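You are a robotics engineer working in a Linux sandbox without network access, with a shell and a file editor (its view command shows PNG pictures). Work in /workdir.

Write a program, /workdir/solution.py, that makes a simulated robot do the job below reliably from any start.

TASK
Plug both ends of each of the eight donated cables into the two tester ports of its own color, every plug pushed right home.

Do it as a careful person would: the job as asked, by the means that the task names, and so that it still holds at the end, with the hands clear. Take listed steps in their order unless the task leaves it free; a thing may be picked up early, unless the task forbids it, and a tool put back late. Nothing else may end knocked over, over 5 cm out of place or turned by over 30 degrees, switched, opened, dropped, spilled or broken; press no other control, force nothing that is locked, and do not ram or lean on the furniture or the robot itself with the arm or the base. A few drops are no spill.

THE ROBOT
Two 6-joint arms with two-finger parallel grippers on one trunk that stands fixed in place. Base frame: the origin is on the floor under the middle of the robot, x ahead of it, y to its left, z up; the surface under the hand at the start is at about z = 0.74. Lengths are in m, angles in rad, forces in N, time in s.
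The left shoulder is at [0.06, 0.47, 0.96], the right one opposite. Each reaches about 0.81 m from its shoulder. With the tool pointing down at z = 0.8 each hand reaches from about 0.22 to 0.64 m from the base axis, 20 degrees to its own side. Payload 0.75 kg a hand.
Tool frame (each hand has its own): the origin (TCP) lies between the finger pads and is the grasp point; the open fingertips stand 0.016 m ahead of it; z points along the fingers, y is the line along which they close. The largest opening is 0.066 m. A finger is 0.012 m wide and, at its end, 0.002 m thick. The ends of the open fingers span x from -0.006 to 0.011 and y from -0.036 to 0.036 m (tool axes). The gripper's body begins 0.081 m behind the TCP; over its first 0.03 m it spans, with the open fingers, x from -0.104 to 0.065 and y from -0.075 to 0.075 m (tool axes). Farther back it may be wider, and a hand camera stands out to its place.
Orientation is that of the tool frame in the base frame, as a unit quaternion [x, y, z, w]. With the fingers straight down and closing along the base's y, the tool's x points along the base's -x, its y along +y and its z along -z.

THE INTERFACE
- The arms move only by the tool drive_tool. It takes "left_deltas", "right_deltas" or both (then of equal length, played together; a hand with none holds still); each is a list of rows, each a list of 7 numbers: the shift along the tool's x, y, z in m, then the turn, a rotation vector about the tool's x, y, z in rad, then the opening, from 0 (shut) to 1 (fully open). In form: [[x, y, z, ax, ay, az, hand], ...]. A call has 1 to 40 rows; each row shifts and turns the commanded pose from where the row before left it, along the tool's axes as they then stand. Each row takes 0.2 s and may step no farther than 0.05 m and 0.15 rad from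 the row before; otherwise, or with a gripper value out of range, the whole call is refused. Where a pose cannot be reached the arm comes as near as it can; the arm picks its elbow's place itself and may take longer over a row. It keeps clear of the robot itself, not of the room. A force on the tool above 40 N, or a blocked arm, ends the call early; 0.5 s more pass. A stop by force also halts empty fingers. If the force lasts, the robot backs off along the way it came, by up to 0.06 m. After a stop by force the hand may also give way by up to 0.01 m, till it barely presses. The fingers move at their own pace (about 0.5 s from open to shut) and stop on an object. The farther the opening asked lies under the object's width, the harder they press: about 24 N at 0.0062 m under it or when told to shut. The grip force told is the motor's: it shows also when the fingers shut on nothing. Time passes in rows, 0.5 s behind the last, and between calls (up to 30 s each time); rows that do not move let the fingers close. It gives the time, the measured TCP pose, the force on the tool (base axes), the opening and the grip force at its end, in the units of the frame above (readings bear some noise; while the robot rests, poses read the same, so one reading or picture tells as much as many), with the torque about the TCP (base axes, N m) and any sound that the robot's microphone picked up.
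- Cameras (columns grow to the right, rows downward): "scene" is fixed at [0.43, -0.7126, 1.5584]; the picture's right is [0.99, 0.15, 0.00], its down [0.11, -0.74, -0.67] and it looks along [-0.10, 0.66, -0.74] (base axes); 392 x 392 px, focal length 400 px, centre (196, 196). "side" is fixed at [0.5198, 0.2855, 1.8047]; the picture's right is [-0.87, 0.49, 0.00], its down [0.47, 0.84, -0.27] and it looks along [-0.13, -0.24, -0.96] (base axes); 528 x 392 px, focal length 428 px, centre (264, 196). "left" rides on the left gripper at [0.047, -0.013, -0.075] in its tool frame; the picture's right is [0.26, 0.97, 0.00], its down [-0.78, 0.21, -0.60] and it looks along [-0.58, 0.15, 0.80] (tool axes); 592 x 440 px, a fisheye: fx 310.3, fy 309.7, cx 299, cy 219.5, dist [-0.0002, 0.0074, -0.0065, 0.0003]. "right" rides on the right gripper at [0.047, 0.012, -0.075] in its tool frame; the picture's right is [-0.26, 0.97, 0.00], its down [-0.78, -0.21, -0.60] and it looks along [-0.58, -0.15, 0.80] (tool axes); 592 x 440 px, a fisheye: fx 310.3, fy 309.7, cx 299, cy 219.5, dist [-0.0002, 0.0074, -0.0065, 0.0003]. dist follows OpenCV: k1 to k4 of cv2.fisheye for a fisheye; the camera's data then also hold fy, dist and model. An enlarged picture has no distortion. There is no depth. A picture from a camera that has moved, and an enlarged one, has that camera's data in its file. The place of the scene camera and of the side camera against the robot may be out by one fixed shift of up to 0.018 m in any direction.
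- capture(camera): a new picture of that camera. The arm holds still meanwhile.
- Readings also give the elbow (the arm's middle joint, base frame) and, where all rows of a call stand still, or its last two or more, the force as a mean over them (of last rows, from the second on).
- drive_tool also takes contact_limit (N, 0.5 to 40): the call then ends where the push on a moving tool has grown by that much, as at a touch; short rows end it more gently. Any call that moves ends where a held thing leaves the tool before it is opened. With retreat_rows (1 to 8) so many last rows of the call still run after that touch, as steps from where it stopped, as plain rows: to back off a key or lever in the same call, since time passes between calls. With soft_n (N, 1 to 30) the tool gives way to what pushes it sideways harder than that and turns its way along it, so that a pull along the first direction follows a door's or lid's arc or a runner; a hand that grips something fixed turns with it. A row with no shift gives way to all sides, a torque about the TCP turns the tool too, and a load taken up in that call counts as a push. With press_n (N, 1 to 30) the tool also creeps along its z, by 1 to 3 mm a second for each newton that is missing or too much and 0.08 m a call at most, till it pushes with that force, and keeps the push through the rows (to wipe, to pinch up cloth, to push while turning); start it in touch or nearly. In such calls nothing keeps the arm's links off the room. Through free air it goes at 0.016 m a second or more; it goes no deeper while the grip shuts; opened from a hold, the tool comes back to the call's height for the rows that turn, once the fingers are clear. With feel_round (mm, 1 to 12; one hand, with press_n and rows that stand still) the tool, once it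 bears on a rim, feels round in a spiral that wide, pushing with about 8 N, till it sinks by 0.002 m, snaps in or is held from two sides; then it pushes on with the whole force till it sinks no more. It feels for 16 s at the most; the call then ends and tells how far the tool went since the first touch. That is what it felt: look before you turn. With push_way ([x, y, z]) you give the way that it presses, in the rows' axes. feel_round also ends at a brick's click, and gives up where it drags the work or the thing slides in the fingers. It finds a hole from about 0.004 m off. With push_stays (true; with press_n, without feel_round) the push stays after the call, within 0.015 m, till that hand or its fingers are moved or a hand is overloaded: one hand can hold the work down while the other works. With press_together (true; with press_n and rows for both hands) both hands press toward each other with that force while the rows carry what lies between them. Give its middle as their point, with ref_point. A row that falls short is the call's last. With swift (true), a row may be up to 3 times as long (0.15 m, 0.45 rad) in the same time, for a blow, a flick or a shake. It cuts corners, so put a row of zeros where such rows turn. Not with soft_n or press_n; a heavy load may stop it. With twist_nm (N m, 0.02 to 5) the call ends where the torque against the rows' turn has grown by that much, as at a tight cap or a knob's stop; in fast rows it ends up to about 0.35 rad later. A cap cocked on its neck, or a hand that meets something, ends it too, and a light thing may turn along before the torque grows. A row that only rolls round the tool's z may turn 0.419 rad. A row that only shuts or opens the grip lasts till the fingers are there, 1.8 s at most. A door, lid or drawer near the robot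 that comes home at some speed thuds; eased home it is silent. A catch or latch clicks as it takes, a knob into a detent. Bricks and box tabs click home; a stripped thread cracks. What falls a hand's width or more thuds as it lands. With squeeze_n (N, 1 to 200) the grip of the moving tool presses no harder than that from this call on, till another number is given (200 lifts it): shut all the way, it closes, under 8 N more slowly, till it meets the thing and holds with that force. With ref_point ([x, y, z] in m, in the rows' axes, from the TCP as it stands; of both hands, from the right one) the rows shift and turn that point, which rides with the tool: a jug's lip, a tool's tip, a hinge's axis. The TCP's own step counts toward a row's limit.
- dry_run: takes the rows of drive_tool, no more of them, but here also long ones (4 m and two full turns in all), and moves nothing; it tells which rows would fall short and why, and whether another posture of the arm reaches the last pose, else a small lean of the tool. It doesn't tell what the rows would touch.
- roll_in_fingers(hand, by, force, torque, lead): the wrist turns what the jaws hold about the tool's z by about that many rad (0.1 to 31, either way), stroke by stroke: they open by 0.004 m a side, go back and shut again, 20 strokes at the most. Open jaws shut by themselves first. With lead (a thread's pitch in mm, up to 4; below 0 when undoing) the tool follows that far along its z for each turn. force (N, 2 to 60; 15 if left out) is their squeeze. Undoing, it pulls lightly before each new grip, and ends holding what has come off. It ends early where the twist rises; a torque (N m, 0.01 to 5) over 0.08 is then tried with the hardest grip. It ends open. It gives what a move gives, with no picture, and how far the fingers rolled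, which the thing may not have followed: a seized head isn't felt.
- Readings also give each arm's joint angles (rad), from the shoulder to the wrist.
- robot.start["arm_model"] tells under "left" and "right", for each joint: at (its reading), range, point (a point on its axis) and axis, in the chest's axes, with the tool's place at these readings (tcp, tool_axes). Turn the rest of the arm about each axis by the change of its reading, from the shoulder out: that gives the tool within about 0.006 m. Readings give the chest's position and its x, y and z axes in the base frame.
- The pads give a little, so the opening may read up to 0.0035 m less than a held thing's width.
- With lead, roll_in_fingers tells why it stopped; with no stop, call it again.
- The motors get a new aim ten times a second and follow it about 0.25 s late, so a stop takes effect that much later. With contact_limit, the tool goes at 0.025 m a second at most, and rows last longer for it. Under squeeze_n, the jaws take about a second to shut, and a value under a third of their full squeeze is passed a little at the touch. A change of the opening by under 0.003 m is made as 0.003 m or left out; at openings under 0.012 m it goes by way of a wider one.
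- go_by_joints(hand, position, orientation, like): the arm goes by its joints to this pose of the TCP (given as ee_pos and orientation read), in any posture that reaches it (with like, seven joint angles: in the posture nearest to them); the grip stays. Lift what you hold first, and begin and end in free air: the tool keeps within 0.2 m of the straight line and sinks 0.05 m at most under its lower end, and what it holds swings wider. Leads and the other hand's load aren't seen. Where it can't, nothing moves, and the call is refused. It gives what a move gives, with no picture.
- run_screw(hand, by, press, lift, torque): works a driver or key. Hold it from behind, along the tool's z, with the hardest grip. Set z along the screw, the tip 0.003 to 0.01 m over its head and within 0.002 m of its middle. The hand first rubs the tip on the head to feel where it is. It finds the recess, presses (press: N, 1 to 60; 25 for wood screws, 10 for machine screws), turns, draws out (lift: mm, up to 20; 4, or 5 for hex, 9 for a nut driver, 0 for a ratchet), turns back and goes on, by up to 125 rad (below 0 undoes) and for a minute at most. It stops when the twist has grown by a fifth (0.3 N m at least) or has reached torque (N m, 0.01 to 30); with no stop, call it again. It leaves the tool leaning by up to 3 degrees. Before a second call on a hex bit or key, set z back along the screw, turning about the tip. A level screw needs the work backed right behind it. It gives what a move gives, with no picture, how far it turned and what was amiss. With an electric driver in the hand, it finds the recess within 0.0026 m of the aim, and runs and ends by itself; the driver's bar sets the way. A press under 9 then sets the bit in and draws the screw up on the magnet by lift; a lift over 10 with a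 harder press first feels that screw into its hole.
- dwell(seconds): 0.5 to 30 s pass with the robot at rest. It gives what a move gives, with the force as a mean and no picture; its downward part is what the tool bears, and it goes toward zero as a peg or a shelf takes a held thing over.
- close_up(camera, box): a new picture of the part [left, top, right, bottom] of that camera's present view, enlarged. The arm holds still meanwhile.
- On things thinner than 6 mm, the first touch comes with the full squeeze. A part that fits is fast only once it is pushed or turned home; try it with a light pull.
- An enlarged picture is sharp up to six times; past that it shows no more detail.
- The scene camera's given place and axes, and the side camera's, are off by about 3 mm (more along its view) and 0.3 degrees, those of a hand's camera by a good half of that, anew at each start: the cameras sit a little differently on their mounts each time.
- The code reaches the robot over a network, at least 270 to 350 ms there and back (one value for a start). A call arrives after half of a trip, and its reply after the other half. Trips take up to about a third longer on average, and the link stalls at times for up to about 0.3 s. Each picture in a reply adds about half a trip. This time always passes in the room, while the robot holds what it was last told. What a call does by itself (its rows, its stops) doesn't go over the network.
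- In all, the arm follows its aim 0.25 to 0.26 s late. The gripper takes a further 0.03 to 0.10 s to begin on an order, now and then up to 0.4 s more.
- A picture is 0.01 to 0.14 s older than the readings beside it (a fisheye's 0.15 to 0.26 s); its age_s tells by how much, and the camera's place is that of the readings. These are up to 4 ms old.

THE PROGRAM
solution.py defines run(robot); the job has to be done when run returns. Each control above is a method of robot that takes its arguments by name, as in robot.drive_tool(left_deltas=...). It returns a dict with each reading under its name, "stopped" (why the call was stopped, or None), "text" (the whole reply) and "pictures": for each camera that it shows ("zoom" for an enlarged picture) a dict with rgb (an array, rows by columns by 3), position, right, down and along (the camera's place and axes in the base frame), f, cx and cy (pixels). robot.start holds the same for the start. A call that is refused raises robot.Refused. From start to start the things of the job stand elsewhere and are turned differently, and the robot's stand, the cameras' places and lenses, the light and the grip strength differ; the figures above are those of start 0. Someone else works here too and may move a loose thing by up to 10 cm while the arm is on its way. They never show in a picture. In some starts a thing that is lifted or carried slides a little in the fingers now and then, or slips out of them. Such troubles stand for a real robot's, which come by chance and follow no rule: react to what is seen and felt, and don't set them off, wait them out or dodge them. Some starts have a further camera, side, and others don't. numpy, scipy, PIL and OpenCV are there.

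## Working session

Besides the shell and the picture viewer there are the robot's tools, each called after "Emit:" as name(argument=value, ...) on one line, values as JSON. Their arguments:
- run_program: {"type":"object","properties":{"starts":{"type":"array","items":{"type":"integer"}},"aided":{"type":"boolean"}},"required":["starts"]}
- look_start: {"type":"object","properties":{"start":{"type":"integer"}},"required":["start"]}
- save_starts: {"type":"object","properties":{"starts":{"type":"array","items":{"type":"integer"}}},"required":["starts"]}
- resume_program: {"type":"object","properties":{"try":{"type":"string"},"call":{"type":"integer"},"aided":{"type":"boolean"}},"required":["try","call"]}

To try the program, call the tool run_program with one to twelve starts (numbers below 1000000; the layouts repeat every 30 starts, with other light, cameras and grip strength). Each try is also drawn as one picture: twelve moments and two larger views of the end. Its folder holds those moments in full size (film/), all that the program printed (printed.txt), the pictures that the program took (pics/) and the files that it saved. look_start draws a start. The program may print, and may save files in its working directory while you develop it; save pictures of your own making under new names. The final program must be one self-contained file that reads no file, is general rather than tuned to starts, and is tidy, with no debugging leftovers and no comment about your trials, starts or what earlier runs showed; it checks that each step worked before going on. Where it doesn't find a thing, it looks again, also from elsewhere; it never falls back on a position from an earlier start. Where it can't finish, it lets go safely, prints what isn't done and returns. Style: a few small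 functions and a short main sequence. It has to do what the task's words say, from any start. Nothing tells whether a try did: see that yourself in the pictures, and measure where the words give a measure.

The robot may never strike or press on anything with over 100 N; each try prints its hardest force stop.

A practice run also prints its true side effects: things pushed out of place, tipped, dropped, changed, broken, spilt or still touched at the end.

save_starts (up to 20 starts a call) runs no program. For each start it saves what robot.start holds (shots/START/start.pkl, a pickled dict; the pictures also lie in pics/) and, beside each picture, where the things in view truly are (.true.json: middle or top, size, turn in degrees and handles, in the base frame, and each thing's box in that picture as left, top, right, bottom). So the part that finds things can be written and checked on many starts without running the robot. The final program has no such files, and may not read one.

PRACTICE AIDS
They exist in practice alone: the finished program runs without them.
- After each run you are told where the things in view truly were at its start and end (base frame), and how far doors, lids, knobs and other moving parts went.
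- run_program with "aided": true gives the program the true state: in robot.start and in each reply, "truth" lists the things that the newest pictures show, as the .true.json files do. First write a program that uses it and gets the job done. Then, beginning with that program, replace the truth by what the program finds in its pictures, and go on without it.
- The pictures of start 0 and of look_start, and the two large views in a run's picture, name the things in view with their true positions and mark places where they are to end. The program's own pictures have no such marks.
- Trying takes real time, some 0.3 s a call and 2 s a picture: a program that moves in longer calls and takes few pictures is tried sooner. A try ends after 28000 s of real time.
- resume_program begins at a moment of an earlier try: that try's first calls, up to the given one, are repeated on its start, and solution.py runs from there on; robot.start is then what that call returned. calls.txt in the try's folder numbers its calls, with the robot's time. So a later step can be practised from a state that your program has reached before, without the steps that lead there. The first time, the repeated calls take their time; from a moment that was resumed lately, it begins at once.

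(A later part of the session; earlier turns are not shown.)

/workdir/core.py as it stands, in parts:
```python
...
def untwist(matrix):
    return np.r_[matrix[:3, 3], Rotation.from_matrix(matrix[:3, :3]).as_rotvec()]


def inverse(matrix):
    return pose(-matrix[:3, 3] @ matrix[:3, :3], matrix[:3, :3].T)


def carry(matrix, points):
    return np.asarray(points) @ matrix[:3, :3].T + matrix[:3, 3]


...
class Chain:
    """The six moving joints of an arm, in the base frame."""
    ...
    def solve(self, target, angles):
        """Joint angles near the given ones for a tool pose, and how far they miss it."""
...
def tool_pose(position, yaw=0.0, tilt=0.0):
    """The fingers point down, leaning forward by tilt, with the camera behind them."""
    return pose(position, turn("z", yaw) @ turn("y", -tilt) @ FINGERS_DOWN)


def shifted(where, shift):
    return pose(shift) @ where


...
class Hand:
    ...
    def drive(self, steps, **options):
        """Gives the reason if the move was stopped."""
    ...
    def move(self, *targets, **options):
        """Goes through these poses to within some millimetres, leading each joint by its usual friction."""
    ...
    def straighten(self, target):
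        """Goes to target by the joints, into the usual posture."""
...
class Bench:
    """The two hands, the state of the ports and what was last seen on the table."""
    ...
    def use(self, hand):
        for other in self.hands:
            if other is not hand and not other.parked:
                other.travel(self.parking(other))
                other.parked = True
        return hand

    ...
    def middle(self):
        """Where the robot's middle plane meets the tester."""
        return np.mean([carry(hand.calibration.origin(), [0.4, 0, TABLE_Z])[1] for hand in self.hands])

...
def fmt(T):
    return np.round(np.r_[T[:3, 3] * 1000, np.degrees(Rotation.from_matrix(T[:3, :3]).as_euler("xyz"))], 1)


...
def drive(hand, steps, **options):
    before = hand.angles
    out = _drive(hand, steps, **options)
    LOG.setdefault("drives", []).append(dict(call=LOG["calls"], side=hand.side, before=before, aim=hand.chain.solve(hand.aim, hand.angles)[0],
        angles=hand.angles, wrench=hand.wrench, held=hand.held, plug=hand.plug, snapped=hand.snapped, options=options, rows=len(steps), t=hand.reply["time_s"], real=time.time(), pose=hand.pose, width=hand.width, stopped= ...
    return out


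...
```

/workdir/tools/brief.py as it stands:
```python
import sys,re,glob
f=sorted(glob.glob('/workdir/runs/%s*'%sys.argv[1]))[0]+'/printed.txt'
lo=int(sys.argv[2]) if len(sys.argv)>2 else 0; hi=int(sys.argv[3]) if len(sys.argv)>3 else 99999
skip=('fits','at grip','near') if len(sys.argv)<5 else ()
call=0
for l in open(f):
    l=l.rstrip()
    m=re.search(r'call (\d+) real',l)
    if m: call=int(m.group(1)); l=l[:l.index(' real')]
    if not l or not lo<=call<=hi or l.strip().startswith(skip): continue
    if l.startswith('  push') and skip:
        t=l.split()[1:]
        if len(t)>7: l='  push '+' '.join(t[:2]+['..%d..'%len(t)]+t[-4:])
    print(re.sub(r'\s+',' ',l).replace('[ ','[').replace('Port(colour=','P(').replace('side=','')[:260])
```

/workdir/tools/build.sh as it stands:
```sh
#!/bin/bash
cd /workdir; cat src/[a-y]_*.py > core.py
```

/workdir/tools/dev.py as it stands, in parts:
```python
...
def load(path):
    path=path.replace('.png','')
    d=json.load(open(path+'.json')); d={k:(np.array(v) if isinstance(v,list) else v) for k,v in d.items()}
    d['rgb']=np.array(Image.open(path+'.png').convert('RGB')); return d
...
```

View /workdir/v/a.png

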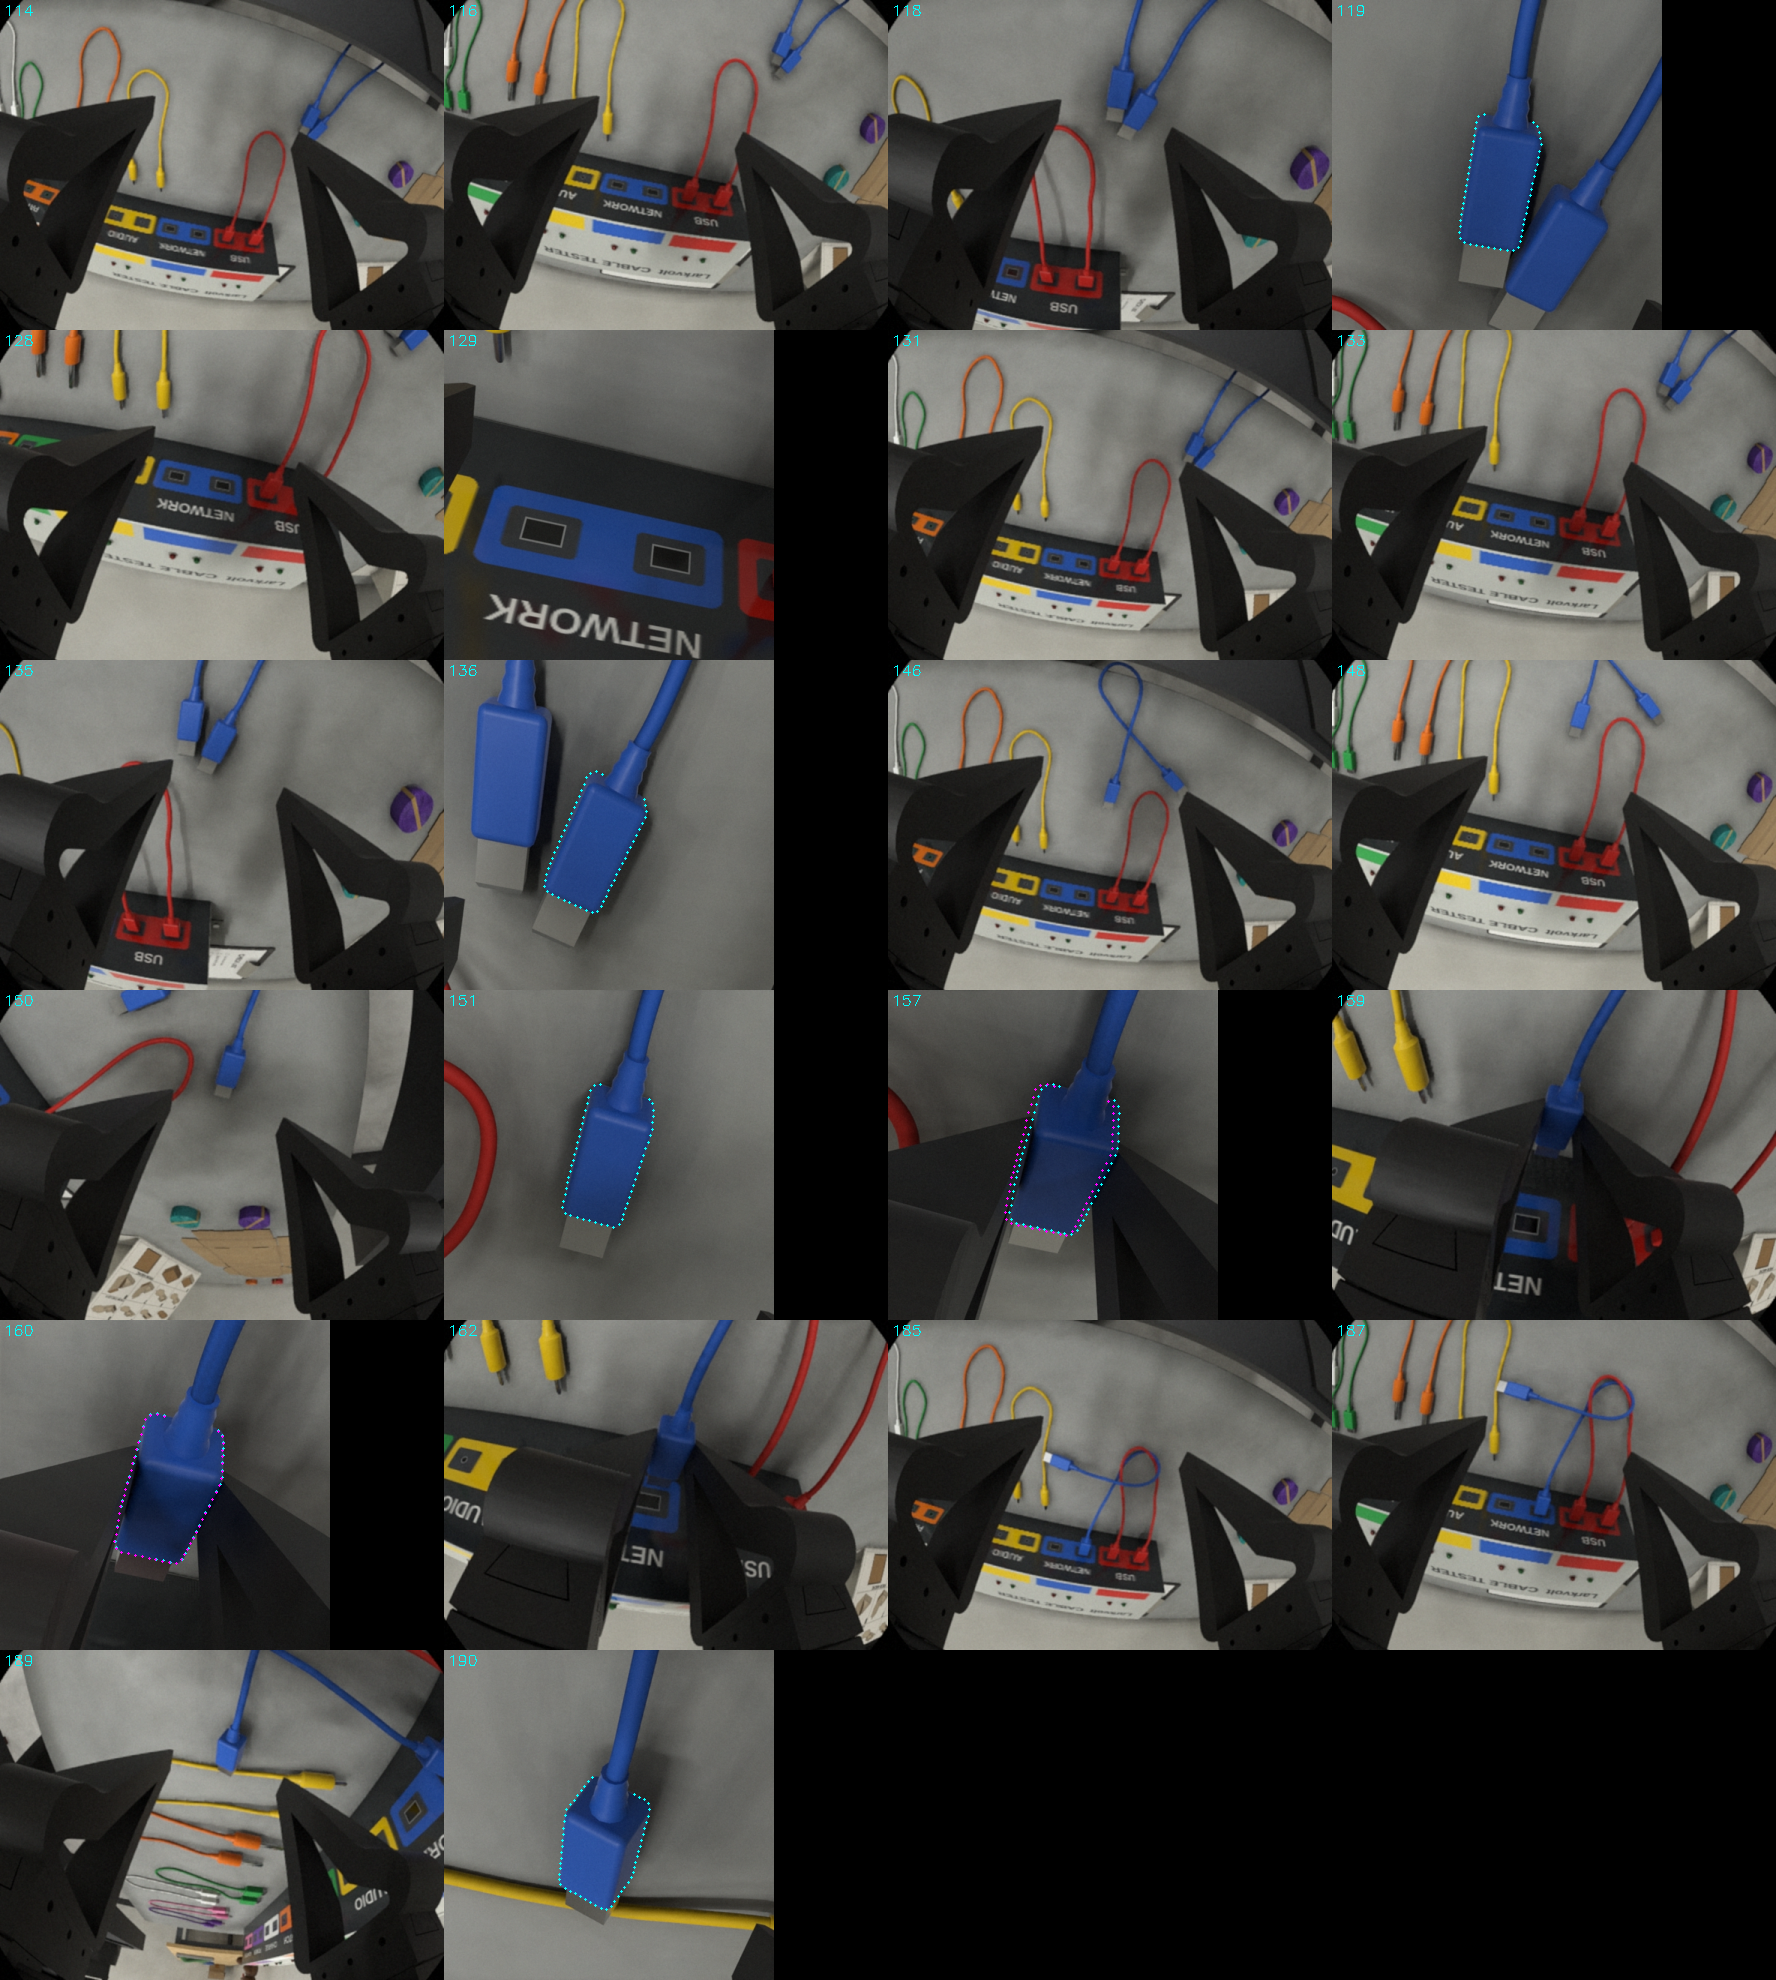

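```bash
cd /workdir && python3 - <<'EOF'
import pickle,re
out=pickle.load(open('runs/023_start0/dry.pkl','rb'))
print(len(out))
for i in (53,70,100,140):
    print(out[i][:4], out[i][4][:900]); print()
import collections
c=collections.Counter()
for o in out:
    for m in re.findall(r'\(([^)]*)\)',o[4]): c[re.sub(r'[\d.]+','N',m)]+=1
print(c.most_common(12))
EOF
```

```text
192
(0.76, 0, 30, 45) left hand would fall short: row 1, 2, 3, 4, 5, 6, 19, 20, 21, 22, 23, 24, 25, 26, 27, 28, 29, 30 (row 1: joint 2 at its end (1 is at the shoulder); short by 0.026 m and 0.087 rad; no clear posture reaches the last pose from here)

(0.76, 0.06, 30, -90) left hand would fall short: row 21, 22, 23, 24, 25, 26, 27, 28, 29, 30 (row 21: the arm would meet the robot's body; short by 0.012 m and 0.0 rad; no clear posture reaches the last pose from here)

(0.76, 0.18, 0, -90) left hand would fall short: row 22, 23, 24, 25, 26, 27, 28, 29, 30 (row 22: the arm would meet the robot's body; short by 0.007 m and 0.0 rad; no clear posture reaches the last pose from here)

(0.76, 0.36, 0, -90) left hand would fall short: row 21, 22, 23, 24, 25, 26, 27, 28, 29, 30 (row 21: the arm would meet the robot's body; short by 0.008 m and 0.0 rad; no clear posture reaches the last pose from here)

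[("row N: the arm would meet the robot's body; short by N m and N rad; no clear posture reaches the last pose from here", 127), ('row N: joint N at its end (N is at the shoulder', 59), ("row N: the arm can't take that pose from this posture; short by N m and N rad; no clear posture reaches the last pose from here", 3), ('row N: the arm is stretched; short by N m and N rad; no clear posture reaches the last pose from here', 2), ('row N: joint N, N at its end (N is at the shoulder', 1)]
```

```bash
cd /workdir && cat > tools/t_guard.py <<'EOF'
import sys; sys.path[:0]=['/workdir','/workdir/tools']
from dev import *
from core import *
import re
out=pickle.load(open('runs/023_start0/dry.pkl','rb'))
xs=np.arange(0.44,0.14,-0.01)
st=pickle.load(open('shots/0/start.pkl','rb')); ch=Chain(st,'left')
data=[]
for z,y,tilt,yaw,t in out:
    m=re.search(r'fall short: row ([\d, ]+)\(row (\d+): ([^;]*); short by ([\d.]+)',t)
    if not m: data.append((z,y,tilt,yaw,None,'ok')); continue
    rows=[int(r) for r in m.group(1).split(',')]
    k=30
    while k in rows: k-=1
    first=k+1
    lim=xs[first-1]+ (float(m.group(4)) if int(m.group(2))==first else 0.005) if first<=30 else None
    data.append((z,y,tilt,yaw,lim,m.group(3)[:22] if int(m.group(2))==first else '?'))
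if __name__=='__main__':
  for z in (0.76,0.84):
    for tilt in (0,15,30,45):
        for yaw in (-90,-45,0,45,90):
            r=[d for d in data if d[0]==z and d[2]==tilt and d[3]==yaw]
            if r: print(z,tilt,yaw,' '.join(('%5.0f%s'%(1000*d[4],'*' if 'meet' in d[5] else '?' if d[5]=='?' else 'j') if d[4] else '   -  ') for d in r))
  print(ch.points, ch.axes, ch.tool, ch.limits)
EOF
python3 tools/t_guard.py
```

```text
0.76 0 -90   532j   235?   235?   236*   236*   237*   237*   248*
0.76 0 -45   540j   235?   235?   238*   238*   238*   238*   238*
0.76 0 0   543j   195?   205?   204*   204*   204*   228*   232*
0.76 0 45   547j   235?   235?   238*   238*   238*   238*   240*
0.76 0 90   547j   235?   235?   236*   236*   236*   236*   249*
0.76 15 -90   235?   235?   244*   248*   249*   251*   251*   252*
0.76 15 -45   245?   245?   245*   246*   250*   251*   252*   252*
0.76 15 0   521j   255?   260*   261*   261*   261*   261*   261*
0.76 15 45   551j   245?   245?   250*   251*   252*   252*   254*
0.76 15 90   572j   524j   235?   244*   249*   251*   252*   252*
0.76 30 -90   245?   251*   252*   252*   252*   252*   252*   252*
0.76 30 -45   265?   266*   267*   267*   269*   349j   286j   271j
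0.76 30 0   504j   275?   274*   274*   273*   273*   273*   274*
0.76 30 45   557j   510j   265?   267*   267*   269*   270*   271*
0.76 30 90   589j   544j   504j   245?   252*   252*   252*   252*
0.76 45 -90   245?   251*   251*   251*   251*   251*   252j   262j
0.76 45 -45   285*   285*   285*   285*   285?   285?   515j   550j
0.76 45 0   494j   281*   279*   279*   283*   296*   298*   390j
0.76 45 45   563j   518j   285?   285*   285*   285*   285*   285*
0.76 45 90   604j   560j   520j   245?   245?   252*   252*   252*
0.84 0 0   543j   185?   185?   185*   186*   186*   186*   186*
0.84 15 0   175?   175?   183*   183*   184*   185*   186*   198*
0.84 30 0   175?   178*   180*   181*   182*   184*   185*   211*
0.84 45 0   165?   174*   176*   178*   181*   182*   184*   235*
[[0.06 0.47 0.91]
 [0.06 0.47 0.96]
 [0.13 0.34 1.23]
 [0.23 0.17 1.26]
 [0.28 0.08 1.27]
 [0.28 0.08 1.16]] [[ 0.    0.   -1.  ]
 [ 0.87  0.49  0.  ]
 [ 0.87  0.49  0.  ]
 [-0.49  0.86 -0.14]
 [ 0.87  0.49 -0.  ]
 [ 0.01 -0.02  1.  ]] [[-1.    0.   -0.01  0.28]
 [ 0.    1.    0.02  0.08]
 [ 0.01  0.02 -1.    1.07]
 [ 0.    0.    0.    1.  ]] [[-3.05  3.05]
 [-1.82  1.22]
 [ 0.03  3.11]
 [-3.05  3.05]
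 [-1.83  2.2 ]
 [-3.05  3.05]]
```

```bash
cd /workdir && bash tools/build.sh && cat > solution.py <<'EOF'
import sys; sys.path[:0]=['/workdir']
from core import *
def run(robot):
    b=Bench(robot); L,R=b.hands; b.use(L); h=L
    h.move(tool_pose([-0.15,b.middle()+0.2,0.12],0,0.3))
    out=[]
    for op in (0.35,):
     for z in (0.755,0.77,0.785,0.80,0.815,0.83,0.85,0.88):
      for y in (0.04,0.3):
       for tilt in (0,15,30,45):
        for yaw in (-60,-30,0,30,60):
            T=[tool_pose([x,y,z],np.radians(yaw),np.radians(tilt)) for x in np.arange(0.44,0.14,-0.01)]
            now=h.aim; rows=[]
            for t in T:
                rows.append([float(v) for v in untwist(inverse(now)@t)]+[op]); now=t
            try: r=robot.dry_run(left_deltas=rows)['text']
            except robot.Refused as e: r='REFUSED '+str(e)
            out.append((z,y,tilt,yaw,r))
    pickle.dump(out,open('dry.pkl','wb'))
    for p,yaw,tilt in (([-0.15,0.2,0.12],0,0.3),([-0.15,0.2,0.12],0,0.3),([-0.15,0.21,0.12],0,0.3),([-0.2,0.3,0.12],0.5,0.1),([-0.1,0.05,0.1],-0.5,0.5),([-0.1,0.05,0.1],1.5,0.2),([-0.1,0.3,0.1],-1.5,0.2),([-0.25,0.3,0.19],0,0)):
        t0=h.reply['time_s']; T=tool_pose(p,yaw,tilt); before=h.angles
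        try:
            h.straighten(T)
            print('go', round(h.reply['time_s']-t0,2), fmt(inverse(T)@h.pose), 1000*(h.chain.solve(h.aim,h.angles)[0]-h.angles), np.sign(h.angles-before), h.reply['stopped'])
            h.drive([np.zeros(6)]*2)
            print('   still', fmt(inverse(T)@h.pose))
            h.move(shifted(T,[0,0,-0.03])); print('   moved', fmt(inverse(shifted(T,[0,0,-0.03]))@h.pose))
        except robot.Refused as e: print('refused',e)
    print(h.reply['text'])
EOF
```

```text
(no output)
```

Emit:
run_program(starts=[2])

```text
start 2: the program ran to its end; ended at 138 s after 347 calls; force stops 0; side effects: none; picture: runs/024_start2/film.png
truly, at the start (base frame, m): red cable middle [0.394, 0.255, 0.743]; red plug middle [0.497, 0.263, 0.745], turned -98.0 degrees; red plug middle [0.484, 0.219, 0.745], turned -98.0 degrees; blue cable middle [0.322, 0.341, 0.743]; blue plug middle [0.417, 0.365, 0.747], turned -89.0 degrees; blue plug middle [0.423, 0.32, 0.747], turned -89.0 degrees; yellow cable middle [0.357, 0.163, 0.743]; yellow plug middle [0.458, 0.18, 0.746], turned -93.0 degrees; yellow plug middle [0.45, 0.136, 0.746], turned -93.0 degrees; green cable middle [0.368, -0.016, 0.743]; green plug middle [0.463, 0.007, 0.746], turned -90.0 degrees; green plug middle [0.468, -0.038, 0.746], turned -90.0 degrees; orange cable middle [0.313, 0.058, 0.743]; orange plug middle [0.424, 0.094, 0.747], turned -78.0 degrees; orange plug middle [0.411, 0.056, 0.747], turned -76.0 degrees; white cable middle [0.366, -0.118, 0.743]
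truly, at the end (base frame, m): red cable middle [0.394, 0.255, 0.743]; red plug middle [0.497, 0.263, 0.745], turned -98.0 degrees; red plug middle [0.484, 0.219, 0.745], turned -98.0 degrees; blue cable middle [0.322, 0.341, 0.743]; blue plug middle [0.417, 0.365, 0.747], turned -89.0 degrees; blue plug middle [0.423, 0.32, 0.747], turned -89.0 degrees; yellow cable middle [0.357, 0.163, 0.743]; yellow plug middle [0.458, 0.18, 0.746], turned -93.0 degrees; yellow plug middle [0.45, 0.136, 0.746], turned -93.0 degrees; green cable middle [0.368, -0.016, 0.743]; green plug middle [0.463, 0.007, 0.746], turned -90.0 degrees; green plug middle [0.468, -0.038, 0.746], turned -90.0 degrees; orange cable middle [0.313, 0.058, 0.743]; orange plug middle [0.424, 0.094, 0.747], turned -78.0 degrees; orange plug middle [0.411, 0.056, 0.747], turned -76.0 degrees; white cable middle [0.366, -0.118, 0.743]
go 94.5 [ 6.1  0.9  9.5 -1.   1.2 -0.3] [ -4.38 -27.71   1.9   -1.48  -3.19 -12.5 ] [-1. -1.  1.  1. -1. -1.] None
   still [ 6.3  1.1  9.6 -1.   1.1 -0.2]
   moved [ 5.4  2.8  6.9 -0.8  0.8  0.2]
go 1.0 [10.7  4.3 11.9 -1.4  1.7  0.3] [ -4.52 -27.44 -12.63  -0.96   0.25  -4.36] [-1. -1. -1.  1.  1. -1.] None
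   still [10.6  4.3 11.3 -1.4  1.7  0.4]
   moved [ 6.5  3.1  7.5 -0.4  0.8  0.5]
go 1.1 [10.5  4.3 11.6 -1.6  1.8  0.3] [ -5.48 -29.01  -9.04   1.47  -6.35  -6.25] [-1. -1. -1.  1.  1. -1.] None
   still [10.4  4.4 11.3 -1.6  1.8  0.3]
   moved [ 4.7  2.8  5.6 -0.8  0.7  0.5]
go 1.2 [ 1.9  0.7  6.7 -0.9  0.1  0.8] [ -7.59 -21.49  -1.34  10.56   7.55  -2.93] [-1. -1.  1.  1.  1.  1.] None
   still [ 3.4  1.2  6.  -0.8  0.4  0.5]
   moved [ 2.8  4.7  4.8 -0.8  0.5  0.5]
go 1.8 [11.   3.8  5.4 -0.7  1.5 -0.5] [  0.55  -7.2  -17.68   0.66  -4.52 -11.78] [ 1.  1. -1. -1. -1. -1.] None
   still [10.6  3.8  5.7 -0.7  1.5 -0.5]
   moved [ 7.8  3.4  7.7 -0.5  1.1  0. ]
go 2.3 [ 0.6  5.5 10.  -1.1 -1.1  0.9] [ -5.97 -13.08 -10.53  -0.77  -3.09   6.89] [-1.  1. -1.  1.  1.  1.] None
   still [ 0.6  5.5 10.  -1.1 -1.1  0.9]
   missed by 15
   moved [-1.9  0.9  9.7 -0.7 -0.7 -0.1]
go 3.7 [ 2.6 -4.2 10.7  1.5  0.6 -0.4] [ -3.64 -26.85  -1.21   0.1   -0.27  -4.12] [-1. -1.  1.  1. -1. -1.] None
   still [ 2.9 -4.7 10.8  1.5  0.6 -0.3]
   moved [ 4.1 -5.2  6.3  0.9  0.5 -0.3]
go 2.5 [-0.1  1.5  5.3 -0.5  1.1  0.1] [  5.36 -20.88   0.88  -1.8   -1.23   8.12] [ 1. -1.  1. -1.  1.  1.] None
   still [ 0.4  2.3  5.2 -0.5  0.8  0.1]
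   moved [ 2.8  1.9  5.9 -0.6  0.7  0.1]
time_s: 137.9
left_ee_pos: [0.2829, 0.3267, 0.8883]
left_orientation: [-0.006, 1.0, -0.012, -0.021]
left_force: [0.6, -0.1, 2.5]
left_torque: [0.08, 0.07, -0.09]
left_width: 0.0659
left_grasp_force: 0.0
left_joint angles: [0.539, -0.108, 0.0, 2.309, 0.054, 0.963, 0.52]
left_elbow: [0.0831, 0.4562, 1.2649]
right_ee_pos: [0.3305, -0.33, 0.9861]
right_orientation: [0.018, 0.999, 0.023, -0.02]
right_force: [0.6, -0.1, -0.1]
right_torque: [-0.03, -0.02, -0.03]
right_width: 0.0659
right_grasp_force: 0.0
right_joint angles: [0.44, -0.136, 0.0, 1.976, 0.061, 1.318, 0.459]
right_elbow: [0.0768, -0.462, 1.2652]
left joints allow a turn about the tool's z of: [3.491, -2.443]
chest position: [0.0, 0.0001, 0.9599]
chest axes: [[1.0, 0.0, 0.0], [0.0, 1.0, 0.0], [0.0, 0.0, 1.0]]
```

```bash
cd /workdir && sed -i 's#runs/023_start0/dry.pkl#runs/024_start2/dry.pkl#' tools/t_guard.py && python3 - <<'EOF'
import sys; sys.path[:0]=['/workdir','/workdir/tools']
from t_guard import *
for y in (0.04,0.3):
    for tilt in (0,15,30,45):
        for yaw in (-60,-30,0,30,60):
            r=[d for d in data if d[1]==y and d[2]==tilt and d[3]==yaw]
            print(y,'%2d %3d'%(tilt,yaw),' '.join(('%5.0f%s'%(1000*d[4],'*' if 'meet' in d[5] else '?' if d[5]=='?' else 'j') if d[4] else '   -  ') for d in r))
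EOF
```

```text
0.04  0 -60   242*   242*   238*   230*   223*   215*    -      -  
0.04  0 -30   230*   230*   224*   217*   212*   205*    -      -  
0.04  0   0   230*   203*   200*   192*   188*   186*    -      -  
0.04  0  30   229*   229*   224*   217*   211*   205*    -      -  
0.04  0  60   245*   240*   238*   230*   223*   215*    -      -  
0.04 15 -60   257*   247*   246*   236*   226*   217*    -      -  
0.04 15 -30   255*   247*   238*   225*   216*   206*    -      -  
0.04 15   0   260*   251*   216*   203*   195*   187*    -      -  
0.04 15  30   244*   238*   238*   225*   217*   206*    -      -  
0.04 15  60   256*   247*   246*   236*   226*   216*    -      -  
0.04 30 -60   269*   264*   252*   248*   232*   218*    -      -  
0.04 30 -30   266*   266*   265*   244*   221*   206*    -      -  
0.04 30   0   272*   273*   273*   223*   203*   188*    -      -  
0.04 30  30   263*   255*   254*   245*   222*   207*    -      -  
0.04 30  60   265?   255?   245?   245?   225?   215?    -      -  
0.04 45 -60   295?   303j   303j   303j   303j   303j   302j    -  
0.04 45 -30   286*   279*   274*   274*   269*   210*    -      -  
0.04 45   0   303*   278*   278*   278*   277*   194*    -      -  
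0.04 45  30   280*   279*   267*   261*   251*   213*    -      -  
0.04 45  60   275?   275?   265?   255?   245?   215?    -      -  
0.3  0 -60   247*   242*   240*   232*   225*   218*    -      -  
0.3  0 -30   233*   230*   228*   218*   213*   206*   164*    -  
0.3  0   0   234*   202*   201*   194*   190*   188*    -      -  
0.3  0  30   229*   229*   227*   218*   213*   207*   158*    -  
0.3  0  60   248*   240*   240*   231*   225*   218*   155?    -  
0.3 15 -60   258*   247*   247*   240*   230*   220*   206*    -  
0.3 15 -30   256*   253*   240*   229*   218*   208*   198*    -  
0.3 15   0   259*   255*   215*   207*   197*   190*   180*    -  
0.3 15  30   244*   240*   238*   230*   220*   210*   198*    -  
0.3 15  60   257*   247*   247*   238*   230*   220*   207*    -  
0.3 30 -60   270*   265*   252*   251*   238*   222*   205*    -  
0.3 30 -30   265?   459j   456j   345?   366j   211*   191*    -  
0.3 30   0   272*   272*   272*   254*   206*   193*   176*    -  
0.3 30  30   265*   258*   254*   246*   226*   212*   192*    -  
0.3 30  60   270*   265*   252*   251*   236*   222*   206*    -  
0.3 45 -60   325?   311j   289j   258j   254*   228*   202*   166j
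0.3 45 -30   504j   499j   487j   485j   265?   215?   185?    -  
0.3 45   0   321j   279*   278*   278*   280*   200*   171*    -  
0.3 45  30   292*   280*   271*   261*   259*   218*   187*    -  
0.3 45  60   278*   278*   272*   256*   252*   228*   202*    -  
```

```bash
cd /workdir && python3 tools/brief.py 021_start8 430 900 | cut -c1-200 | grep -v "^ measure" | head -100
```

```text
pink t=749 call 453
 survey 2 pur(-209 -354 -7) pur(-184 -308 -15) pin(-115 -204 45)
 clear purple
 inspect barrel [-184.3 -307.6 6.4 0. 0. -11.1] share 0.91
 to [-230. -307.5] right tilt 0 skew 0
 width 11.6 of 12.8 along -2.0
pink t=779 call 469
 survey 2 pur(-229 -306 0) pur(-216 -350 0) pin(-113 -203 59)
 inspect USB-A [-115. -204.6 5.5 0. -0. 63.1] share 0.95
 insert P(7, 1) right effort 26 tilt 14 roll 0
 width 15.9 of 17.0 along -2.0
 push 0.1,-0.2,-0.0@0/7 1.2,0.2,0.5@0/9 ..12.. 5.0,0.1,0.3@8/20 5.5,-0.1,0.4@10/23 9.2,0.2,0.5@12/18 SNAP
pink t=843 call 511
 port 1 [0.5 0.2 0.1 -0. 0. -0.1] share 0.30
 port -1 [-0.6 0.5 0.1 -0. -0. -0.2] share 0.28
purple t=845 call 514
 survey 2 whi(-50 -155 15) pur(-226 -306 0) pur(-216 -349 0)
 spread
 inspect barrel [-230.9 -305.3 6.4 0. -0. -1.1] share 0.93
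 to [-230. -165.] right tilt 0 skew 0
 width 11.6 of 12.8 along -2.0
purple t=875 call 529
 survey 2 whi(-51 -156 15) pur(-222 -343 -29) pur(-231 -166 22)
 inspect barrel [-223.5 -342.7 6.4 -0. -0. -30.8] share 0.92
 to [-162.5 -247.5] right tilt 0 skew 0
 width 11.6 of 12.8 along -2.0
purple t=903 call 544
 survey 2 whi(-50 -156 15) pur(-231 -166 22) pur(-171 -246 15)
 inspect barrel [-172.9 -247. 6.4 0. -0. 11.1] share 0.92
 to [-162.5 -247.5] right tilt 0 skew 0
 width 11.6 of 12.8 along -2.0
purple t=932 call 560
 survey 2 whi(-50 -156 15) pur(-168 -245 15) pur(-230 -165 22)
 inspect barrel [-170.1 -246.1 6.4 0. -0. 11.9] share 0.92
 to [-162.5 -247.5] right tilt 0 skew 0
 width 11.6 of 12.8 along -2.0
purple t=961 call 576
 survey 2 whi(-49 -156 15) pur(-230 -165 22) pur(-172 -247 7)
 inspect barrel [-172.1 -246.4 6.4 0. -0. 11.1] share 0.93
 to [-162.5 -247.5] right tilt 0 skew 0
 width 11.6 of 12.8 along -2.0
purple t=987 call 591
 survey 2 whi(-50 -156 15) pur(-170 -245 15) pur(-231 -166 22)
 inspect barrel [-172.4 -245.4 6.4 0. -0. 13.1] share 0.92
 to [-162.5 -247.5] right tilt 0 skew 0
 width 11.6 of 12.8 along -2.0
purple t=1016 call 607
 survey 2 whi(-51 -156 15) pur(-169 -245 15) pur(-230 -165 22)
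 inspect barrel [-172. -245.7 6.4 -0. -0. 11.5] share 0.92
 to [-162.5 -247.5] right tilt 0 skew 0
 width 11.6 of 12.8 along -2.0
purple t=1042 call 622
 survey 2 whi(-50 -156 15) pur(-230 -165 22) pur(-172 -248 7)
 inspect barrel [-171.9 -247.1 6.4 0. -0. 10.8] share 0.92
 to [-162.5 -247.5] right tilt 0 skew 0
 width 11.6 of 12.8 along -2.0
purple t=1068 call 637
 survey 2 whi(-50 -156 15) pur(-230 -165 22) pur(-171 -248 7)
 inspect barrel [-171.5 -247.6 6.4 0. -0. 11.1] share 0.93
 to [-162.5 -247.5] right tilt 0 skew 0
 width 11.6 of 12.8 along -2.0
purple t=1095 call 652
 survey 2 whi(-50 -155 15) pur(-169 -248 7) pur(-230 -165 22)
 inspect barrel [-171.3 -248. 6.4 -0. -0. 10.9] share 0.93
 to [-162.5 -247.5] right tilt 0 skew 0
 width 11.6 of 12.8 along -2.0
purple t=1123 call 668
 survey 2 whi(-50 -156 15) pur(-231 -166 22) pur(-168 -248 15)
 inspect barrel [-171. -248.9 6.4 -0. -0. 10.8] share 0.92
 to [-162.5 -247.5] right tilt 0 skew 0
 width 11.6 of 12.8 along -2.0
purple t=1153 call 684
 survey 2 whi(-49 -156 15) pur(-230 -165 22) pur(-170 -246 15)
 inspect barrel [-171.1 -246.8 6.4 0. -0. 11.4] share 0.92
 to [-162.5 -247.5] right tilt 0 skew 0
 width 11.6 of 12.8 along -2.0
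purple t=1179 call 699
 survey 2 whi(-49 -156 15) pur(-170 -248 7) pur(-230 -165 22)
 inspect barrel [-172.3 -247.7 6.4 0. -0. 10.9] share 0.92
 to [-162.5 -247.5] right tilt 0 skew 0
 width 11.6 of 12.8 along -2.0
purple t=1207 call 715
 survey 2 whi(-50 -156 15) pur(-231 -166 22) pur(-172 -249 7)
 inspect barrel [-173.8 -248.1 6.4 0. -0. 11. ] share 0.92
 to [-162.5 -247.5] right tilt 0 skew 0
 width 11.6 of 12.8 along -2.0
purple t=1236 call 731
 survey 2 whi(-50 -156 15) pur(-230 -165 22) pur(-172 -244 15)
 inspect barrel [-175.1 -245.2 6.4 0. -0. 11.7] share 0.92
 to [-162.5 -247.5] right tilt 0 skew 0
 width 11.6 of 12.8 along -2.0
purple t=1265 call 747
 survey 2 whi(-49 -156 15) pur(-230 -165 22) pur(-172 -244 15)
 inspect barrel [-173.8 -243.8 6.4 0. -0. 12.4] share 0.92
 to [-162.5 -247.5] right tilt 0 skew 0
 width 11.6 of 12.8 along -2.0
purple t=1295 call 763
 survey 2 whi(-50 -156 15) pur(-230 -165 22) pur(-174 -245 7)
 inspect barrel [-174.5 -244.4 6.4 0. -0. 12.1] share 0.92
 to [-162.5 -247.5] right tilt 0 skew 0
```

```bash
cd /workdir && python3 tools/brief.py 021_start5 0 2000 | cut -c1-200 | grep -v "^ measure" | awk '/^pink/,/^purple/' | head -50; echo; python3 tools/brief.py 021_start3 0 2000 | cut -c1-200 | grep -v "^ measure" | awk '/^purple/,/^white/' | head -50
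```

```text
pink t=666 call 410
 survey 2 whi(-124 -156 7) whi(-139 -114 15) pur(-67 -333 22) pur(-53 -376 22) pin(-87 -252 -15) pin(-82 -206 -7)
 clear purple
 inspect barrel [-71.5 -334.1 6.4 -0. -0. 25.7] share 0.92
 to [-215. -330.] right tilt 14 skew 0
 width 11.4 of 12.8 along -2.0
pink t=699 call 427
 survey 2 whi(-123 -156 7) whi(-139 -114 15) pur(-204 -322 45) pur(-132 -387 29) pin(-85 -253 -15) pin(-82 -206 -7)
 inspect barrel [-90.8 -251. 6.4 0. -0. -15.7] share 0.91
 insert P(7, -1) right effort 26 tilt 20 roll 0
 width 11.4 of 12.8 along -2.0
 push -0.1,0.4,-0.1@0/8 0.7,0.4,-0.3@0/11 ..19.. 11.4,0.4,-0.1@14/32 11.6,0.4,-0.2@16/32 12.2,0.2,-0.2@18/31 no
 port 1 [0. 0. 0. 0. 0. 0.] share 0.00
 port -1 [-4.8 0.7 -0.1 0. -0.1 -0.4] share 0.28
 press width 0.0 tilt 20
pink t=780 call 483
 survey 2 whi(-124 -158 22) whi(-139 -114 15) pur(-132 -387 29) pur(-199 -330 37) pin(-61 -205 37)
 inspect USB-A [-63.3 -206.5 5.4 0. 0. 39.4] share 0.95
 insert P(7, 1) right effort 26 tilt 20 roll 0
 width 15.9 of 17.0 along -2.0
 push 0.2,-0.6,-0.2@0/9 0.9,-0.1,-0.4@0/10 ..13.. 6.9,0.6,-0.4@8/21 7.2,0.7,-0.4@10/23 9.5,0.3,-0.2@12/20 SNAP
pink t=837 call 521
 port 1 [0.1 0.3 -0. 0. -0. -0.1] share 0.30
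 port -1 [-5.1 0.4 -0.1 -0. -0. -0.3] share 0.28
 press width 5.2 tilt 20
pink t=857 call 535
 port 1 [0.1 0.3 -0. 0. -0. -0. ] share 0.30
 port -1 [-6. 0.5 -0.1 0. -0.1 -0.3] share 0.27
 press width 0.0 tilt 20
pink t=877 call 548
 port 1 [0.1 0.3 -0. 0. -0. -0.1] share 0.30
 port -1 [-7.4 1.1 -0.3 0. -0.2 -0.7] share 0.27
 press width 0.0 tilt 20
pink t=894 call 560
 port 1 [-0. 0.4 -0.1 0. -0. -0.1] share 0.30
 port -1 [-8. 1.2 -0.3 0. -0.2 -0.7] share 0.27
 press width 0.0 tilt 20
pink t=912 call 572
 port 1 [0. 0.5 -0. 0. -0. -0. ] share 0.30
 port -1 [-8.2 1.3 -0.3 0. -0.2 -0.7] share 0.27
 press width 0.0 tilt 20
pink t=929 call 584
 port 1 [-0.1 0.3 -0. 0. -0. -0.1] share 0.30
 port -1 [-8.2 1.1 -0.3 0. -0.2 -0.7] share 0.27
 press width 0.0 tilt 20
pink t=948 call 597
 port 1 [0.1 0.2 -0. 0. -0. -0. ] share 0.30
 port -1 [-8.5 0.9 -0.3 0. -0.2 -0.6] share 0.27
 press width 0.0 tilt 20
pink t=968 call 610

purple t=1033 call 661
 survey 2 gre(-117 -82 -15) gre(-108 -38 -15) whi(-37 -169 0) whi(-39 -124 0) pur(-211 -344 7) pur(-195 -324 -7)
 spread
 inspect barrel [-199.2 -322.5 6.4 0. -0. -5.6] share 0.92
 to [-200. -180.] right tilt 0 skew 0
 width 11.6 of 12.8 along -2.0
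purple t=1061 call 676
 survey 2 gre(-117 -82 -15) gre(-108 -35 -7) whi(-38 -169 0) whi(-39 -124 7) pur(-209 -339 -29) pur(-198 -176 15)
 inspect barrel [-212.4 -337. 6.4 0. -0. -30.9] share 0.92
 insert P(6, -1) right effort 26 tilt 20 roll 0
 width 11.3 of 12.8 along -2.0
 push 0.6,0.6,0.6@0/6 1.7,0.9,0.4@0/9 ..14.. 8.3,1.6,-0.2@11/17 8.5,1.6,-0.1@10/19 10.6,1.7,0.1@12/18 SNAP
purple t=1121 call 716
 survey 2 gre(-117 -82 -15) gre(-108 -35 -7) whi(-38 -169 0) whi(-38 -124 7) pur(-181 -172 67)
 inspect barrel [-183.2 -173.6 6.4 0. -0. 71.4] share 0.91
 insert P(6, 1) right effort 26 tilt 20 roll 0
 width 11.3 of 12.8 along -2.0
 push -0.2,0.5,-0.3@0/8 0.6,0.5,-0.4@0/9 ..14.. 6.6,1.5,0.0@10/18 8.1,1.6,0.1@12/21 9.5,1.8,0.4@12/19 SNAP
purple t=1180 call 755
 port 1 [-1.5 0.7 0.2 0. 0. -0.4] share 0.28
 port -1 [-0.1 0.5 0.1 -0. -0. -0.2] share 0.26
 press width 0.0 tilt 20
purple t=1197 call 767
 port 1 [-2.5 0.1 0. 0. -0. -0.1] share 0.28
 port -1 [-0.3 0.5 0. -0. -0. -0.2] share 0.27
 press width 0.0 tilt 20
purple t=1214 call 779
 port 1 [-2.2 -0.4 0. 0. -0. 0.4] share 0.28
 port -1 [-0.1 0.5 0. -0. 0. -0.1] share 0.27
 press width 0.0 tilt 20
purple t=1233 call 792
 port 1 [-2.2 -0.8 0. -0. -0. 0.7] share 0.28
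 port -1 [-0.3 0.4 0.1 -0. 0. -0.1] share 0.26
 press width 0.0 tilt 20
purple t=1251 call 805
 port 1 [-2.5 -0.3 0. 0. -0. 0.3] share 0.28
 port -1 [-0.3 0.5 0.1 -0. -0. -0.1] share 0.26
 press width 0.0 tilt 20
purple t=1268 call 817
 port 1 [-2.4 -0.3 0. -0. -0. 0.4] share 0.28
 port -1 [-0.3 0.7 -0. 0. 0. -0.1] share 0.26
 press width 0.0 tilt 20
purple t=1285 call 829
 port 1 [-2.5 -0.4 0. 0. -0. 0.4] share 0.28
 port -1 [-0.1 0.5 0.1 0. 0.1 -0.1] share 0.26
 press width 0.0 tilt 20
purple t=1302 call 841
 port 1 [-2.5 -0.3 -0. -0. -0. 0.4] share 0.28
 port -1 [-0.3 0.6 0. -0. -0. -0.2] share 0.26
 press width 0.0 tilt 20
```

```bash
cd /workdir && cat > tools/t_bias.py <<'EOF'
import sys,re,glob,numpy as np
np.set_printoptions(precision=2,suppress=True,linewidth=200)
rows=[]
for d in sorted(sum([glob.glob('/workdir/runs/%s*'%r) for r in sys.argv[1:]],[])):
    m1=None
    for l in open(d+'/printed.txt'):
        if l.startswith('  inspect'): kind=l.split('[')[0][10:].strip()
        if l.startswith('  insert'): side='left' if 'left' in l else 'right'; first=True; m1=None; port=re.findall(r'-?\d',l)[:2]
        if l.startswith('  measure') and m1 is None: m1=[float(x) for x in l[l.index('[')+1:l.index(']')].split()]
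        if l.startswith('  press'): first=False
        if l.startswith('  push') and first:
            first=False
            t=np.array([[float(v) for v in re.split('[,@/]',x)[:4]] for x in l.split()[1:-1]])
            inn=t[(t[:,0]>2.5)&(t[:,0]<6)]
            if len(inn): rows.append((d.split('_')[-1],side,kind,inn[:,1].mean(),inn[:,2].mean(),t[0,1],t[0,2],*m1[:3]))
for key in (1,2):
  for k in sorted({(r[1],r[key]) for r in rows}):
    a=np.array([r[3:] for r in rows if (r[1],r[key])==k]); print(k,len(a),'in y,z / first y,z / measure xyz',a.mean(0),'sd',a.std(0))
for k in sorted({(r[1],r[0]) for r in rows}):
    a=np.array([r[3:] for r in rows if (r[1],r[0])==k]); print(k,len(a),a.mean(0),'sd',a.std(0))
EOF
python3 tools/t_bias.py 021
```

```text
('left', 'left') 31 in y,z / first y,z / measure xyz [ 0.22 -0.01 -0.12 -0.12  0.58  0.66  0.34] sd [0.33 0.53 0.48 0.48 0.71 0.4  0.38]
('right', 'right') 33 in y,z / first y,z / measure xyz [ 0.58 -0.13  0.27  0.01  0.54  0.45  0.28] sd [0.48 0.49 0.39 0.4  0.68 0.36 0.25]
('left', 'USB-A') 6 in y,z / first y,z / measure xyz [ 0.36 -0.02 -0.05 -0.05  0.6   0.77  0.  ] sd [0.26 0.24 0.58 0.31 0.35 0.37 0.18]
('left', 'USB-C') 3 in y,z / first y,z / measure xyz [ 0.16  0.28 -0.73  0.43  0.93  0.27  0.3 ] sd [0.03 0.18 0.17 0.05 0.26 0.29 0.22]
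('left', 'large jack') 1 in y,z / first y,z / measure xyz [ 1.   0.7  0.1  0.2 -0.8  0.7  0.3] sd [0. 0. 0. 0. 0. 0. 0.]
('left', 'network') 9 in y,z / first y,z / measure xyz [ 0.1  -0.4   0.2  -0.26  0.61  0.77  0.1 ] sd [0.27 0.52 0.31 0.58 0.56 0.39 0.26]
('left', 'small jack') 10 in y,z / first y,z / measure xyz [ 0.15  0.25 -0.25 -0.22  0.41  0.59  0.73] sd [0.29 0.38 0.41 0.33 0.8  0.42 0.28]
('left', 'video') 2 in y,z / first y,z / measure xyz [ 0.31 -0.37 -0.3  -0.25  1.4   0.8   0.5 ] sd [0.55 0.87 0.3  0.75 0.8  0.2  0.1 ]
('right', 'USB-A') 6 in y,z / first y,z / measure xyz [0.53 0.09 0.2  0.25 0.6  0.38 0.  ] sd [0.44 0.19 0.56 0.28 0.39 0.21 0.1 ]
('right', 'USB-C') 8 in y,z / first y,z / measure xyz [ 0.64 -0.    0.49  0.09  0.99  0.51  0.34] sd [0.55 0.43 0.31 0.51 0.77 0.15 0.3 ]
('right', 'barrel') 15 in y,z / first y,z / measure xyz [ 0.55 -0.4   0.17 -0.11  0.41  0.45  0.33] sd [0.39 0.33 0.32 0.36 0.64 0.47 0.18]
('right', 'large jack') 2 in y,z / first y,z / measure xyz [ 0.4   0.8   0.25 -0.1   0.3   0.6   0.65] sd [0.   0.7  0.05 0.1  0.3  0.2  0.05]
('right', 'video') 2 in y,z / first y,z / measure xyz [ 0.83 -0.16  0.35 -0.05 -0.25  0.2   0.1 ] sd [0.86 0.5  0.35 0.25 0.05 0.1  0.  ]
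('left', 'start0') 5 [ 0.14 -0.03  0.24 -0.2   0.34  1.18  0.34] sd [0.13 0.44 0.46 0.42 0.55 0.18 0.29]
('left', 'start1') 5 [ 0.21 -0.28 -0.26 -0.22  0.74  0.54  0.18] sd [0.4  0.6  0.49 0.57 0.81 0.21 0.38]
('left', 'start2') 8 [ 0.39  0.25 -0.11 -0.12  0.64  0.69  0.26] sd [0.38 0.5  0.39 0.56 0.61 0.19 0.24]
('left', 'start3') 3 [ 0.23 -0.45 -0.27 -0.1   0.23  0.97  0.33] sd [0.27 0.46 0.6  0.16 0.37 0.12 0.41]
('left', 'start5') 6 [ 0.16 -0.07 -0.32 -0.1   1.05  0.17  0.6 ] sd [0.26 0.47 0.33 0.55 0.64 0.4  0.49]
('left', 'start8') 4 [0.04 0.22 0.   0.05 0.12 0.62 0.28] sd [0.31 0.3  0.47 0.18 0.68 0.19 0.29]
('right', 'start0') 5 [ 0.35 -0.06  0.    0.24  0.46  0.84  0.14] sd [0.21 0.56 0.42 0.47 0.49 0.36 0.14]
('right', 'start1') 6 [ 0.27 -0.06  0.48  0.1   0.6   0.35  0.18] sd [0.2  0.39 0.29 0.4  0.33 0.31 0.23]
('right', 'start2') 5 [ 0.71  0.11  0.4  -0.02  0.2   0.2   0.38] sd [0.21 0.73 0.32 0.38 0.63 0.3  0.23]
('right', 'start3') 7 [ 1.34 -0.3   0.43  0.06  0.6   0.27  0.36] sd [0.22 0.36 0.36 0.43 0.77 0.21 0.21]
('right', 'start5') 4 [ 0.46 -0.42  0.03 -0.25  0.72  0.55  0.3 ] sd [0.23 0.27 0.41 0.15 0.92 0.32 0.35]
('right', 'start8') 6 [ 0.14 -0.04  0.15 -0.13  0.63  0.55  0.3 ] sd [0.14 0.34 0.24 0.25 0.72 0.24 0.24]
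```

```bash
cd /workdir && rm -rf src_v2 && cp -r src src_v2 && cat > tools/t_guard2.py <<'EOF'
import sys; sys.path[:0]=['/workdir','/workdir/tools']
from t_guard import *
G=np.array([(0.068*t*k, y*(0.047+0.033*min(1,1.3*t))*(1-0.75*k*t), 0.015-0.096*t) for t in np.linspace(0,1,7) for y in (-1,1) for k in (0,1)])
def lim(z,y,tilt,yaw,x0,z0,G=G):
    p=carry(tool_pose([0,y,z],np.radians(yaw),np.radians(tilt)),G); low=p[:,2]<z0
    return x0-p[low,0].min() if low.any() else 0
D=[d for d in data if d[4] and 'meet' in d[5] and d[0]<0.84]
for name,g in (('cone',G),('hand',HAND_POINTS),('mix',np.array([(0.068,y,-0.081) for y in (-0.02,0.02)]+[(0.01,y*(0.047+0.031*t),0.015-0.075*t) for t in np.linspace(0,1,5) for y in (-1,1)]))):
  for x0,z0 in ((0.178,0.838),(0.18,0.845),(0.185,0.85)):
    e=np.array([lim(*d[:4],x0,z0,g)-d[4] for d in D])*1000
    print(name,x0,z0,len(e),np.percentile(e,[0,2,10,50,90,100]).round(0))
    if name=='mix' and z0==0.845: print([(d[:4],round(v)) for d,v in zip(D,e) if v<-3])
EOF
python3 tools/t_guard2.py
```

```text
cone 0.178 0.838 206 [-20.  -5.  -0.   8.  26.  70.]
cone 0.18 0.845 206 [-18.  -1.   4.  12.  32.  91.]
cone 0.185 0.85 206 [-13.   5.  10.  20.  42.  96.]
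hand 0.178 0.838 206 [-54. -47. -43. -20.  41.  55.]
hand 0.18 0.845 206 [-52. -45. -41. -12.  46.  97.]
hand 0.185 0.85 206 [-40. -38. -32.   9.  53. 102.]
mix 0.178 0.838 206 [-20. -14.  -6.   5.  16.  54.]
mix 0.18 0.845 206 [-18. -11.  -2.   8.  22.  91.]
[((0.755, 0.04, 45, -30), -5), ((0.755, 0.04, 45, 0), -18), ((0.755, 0.3, 30, -60), -3), ((0.755, 0.3, 30, 60), -3), ((0.755, 0.3, 45, 30), -11), ((0.755, 0.3, 45, 60), -6), ((0.77, 0.04, 0, 0), -13), ((0.77, 0.3, 0, 0), -12), ((0.77, 0.3, 45, 60), -6), ((0.785, 0.04, 0, 0), -10), ((0.785, 0.04, 15, 0), -11), ((0.785, 0.3, 0, -30), -4), ((0.785, 0.3, 0, 0), -11), ((0.785, 0.3, 0, 30), -3), ((0.785, 0.3, 15, 0), -10), ((0.8, 0.3, 0, 0), -4), ((0.8, 0.3, 15, 0), -7), ((0.815, 0.04, 30, 0), -3), ((0.815, 0.3, 30, 0), -6)]
mix 0.185 0.85 206 [-13.  -6.   4.  17.  30.  96.]
```

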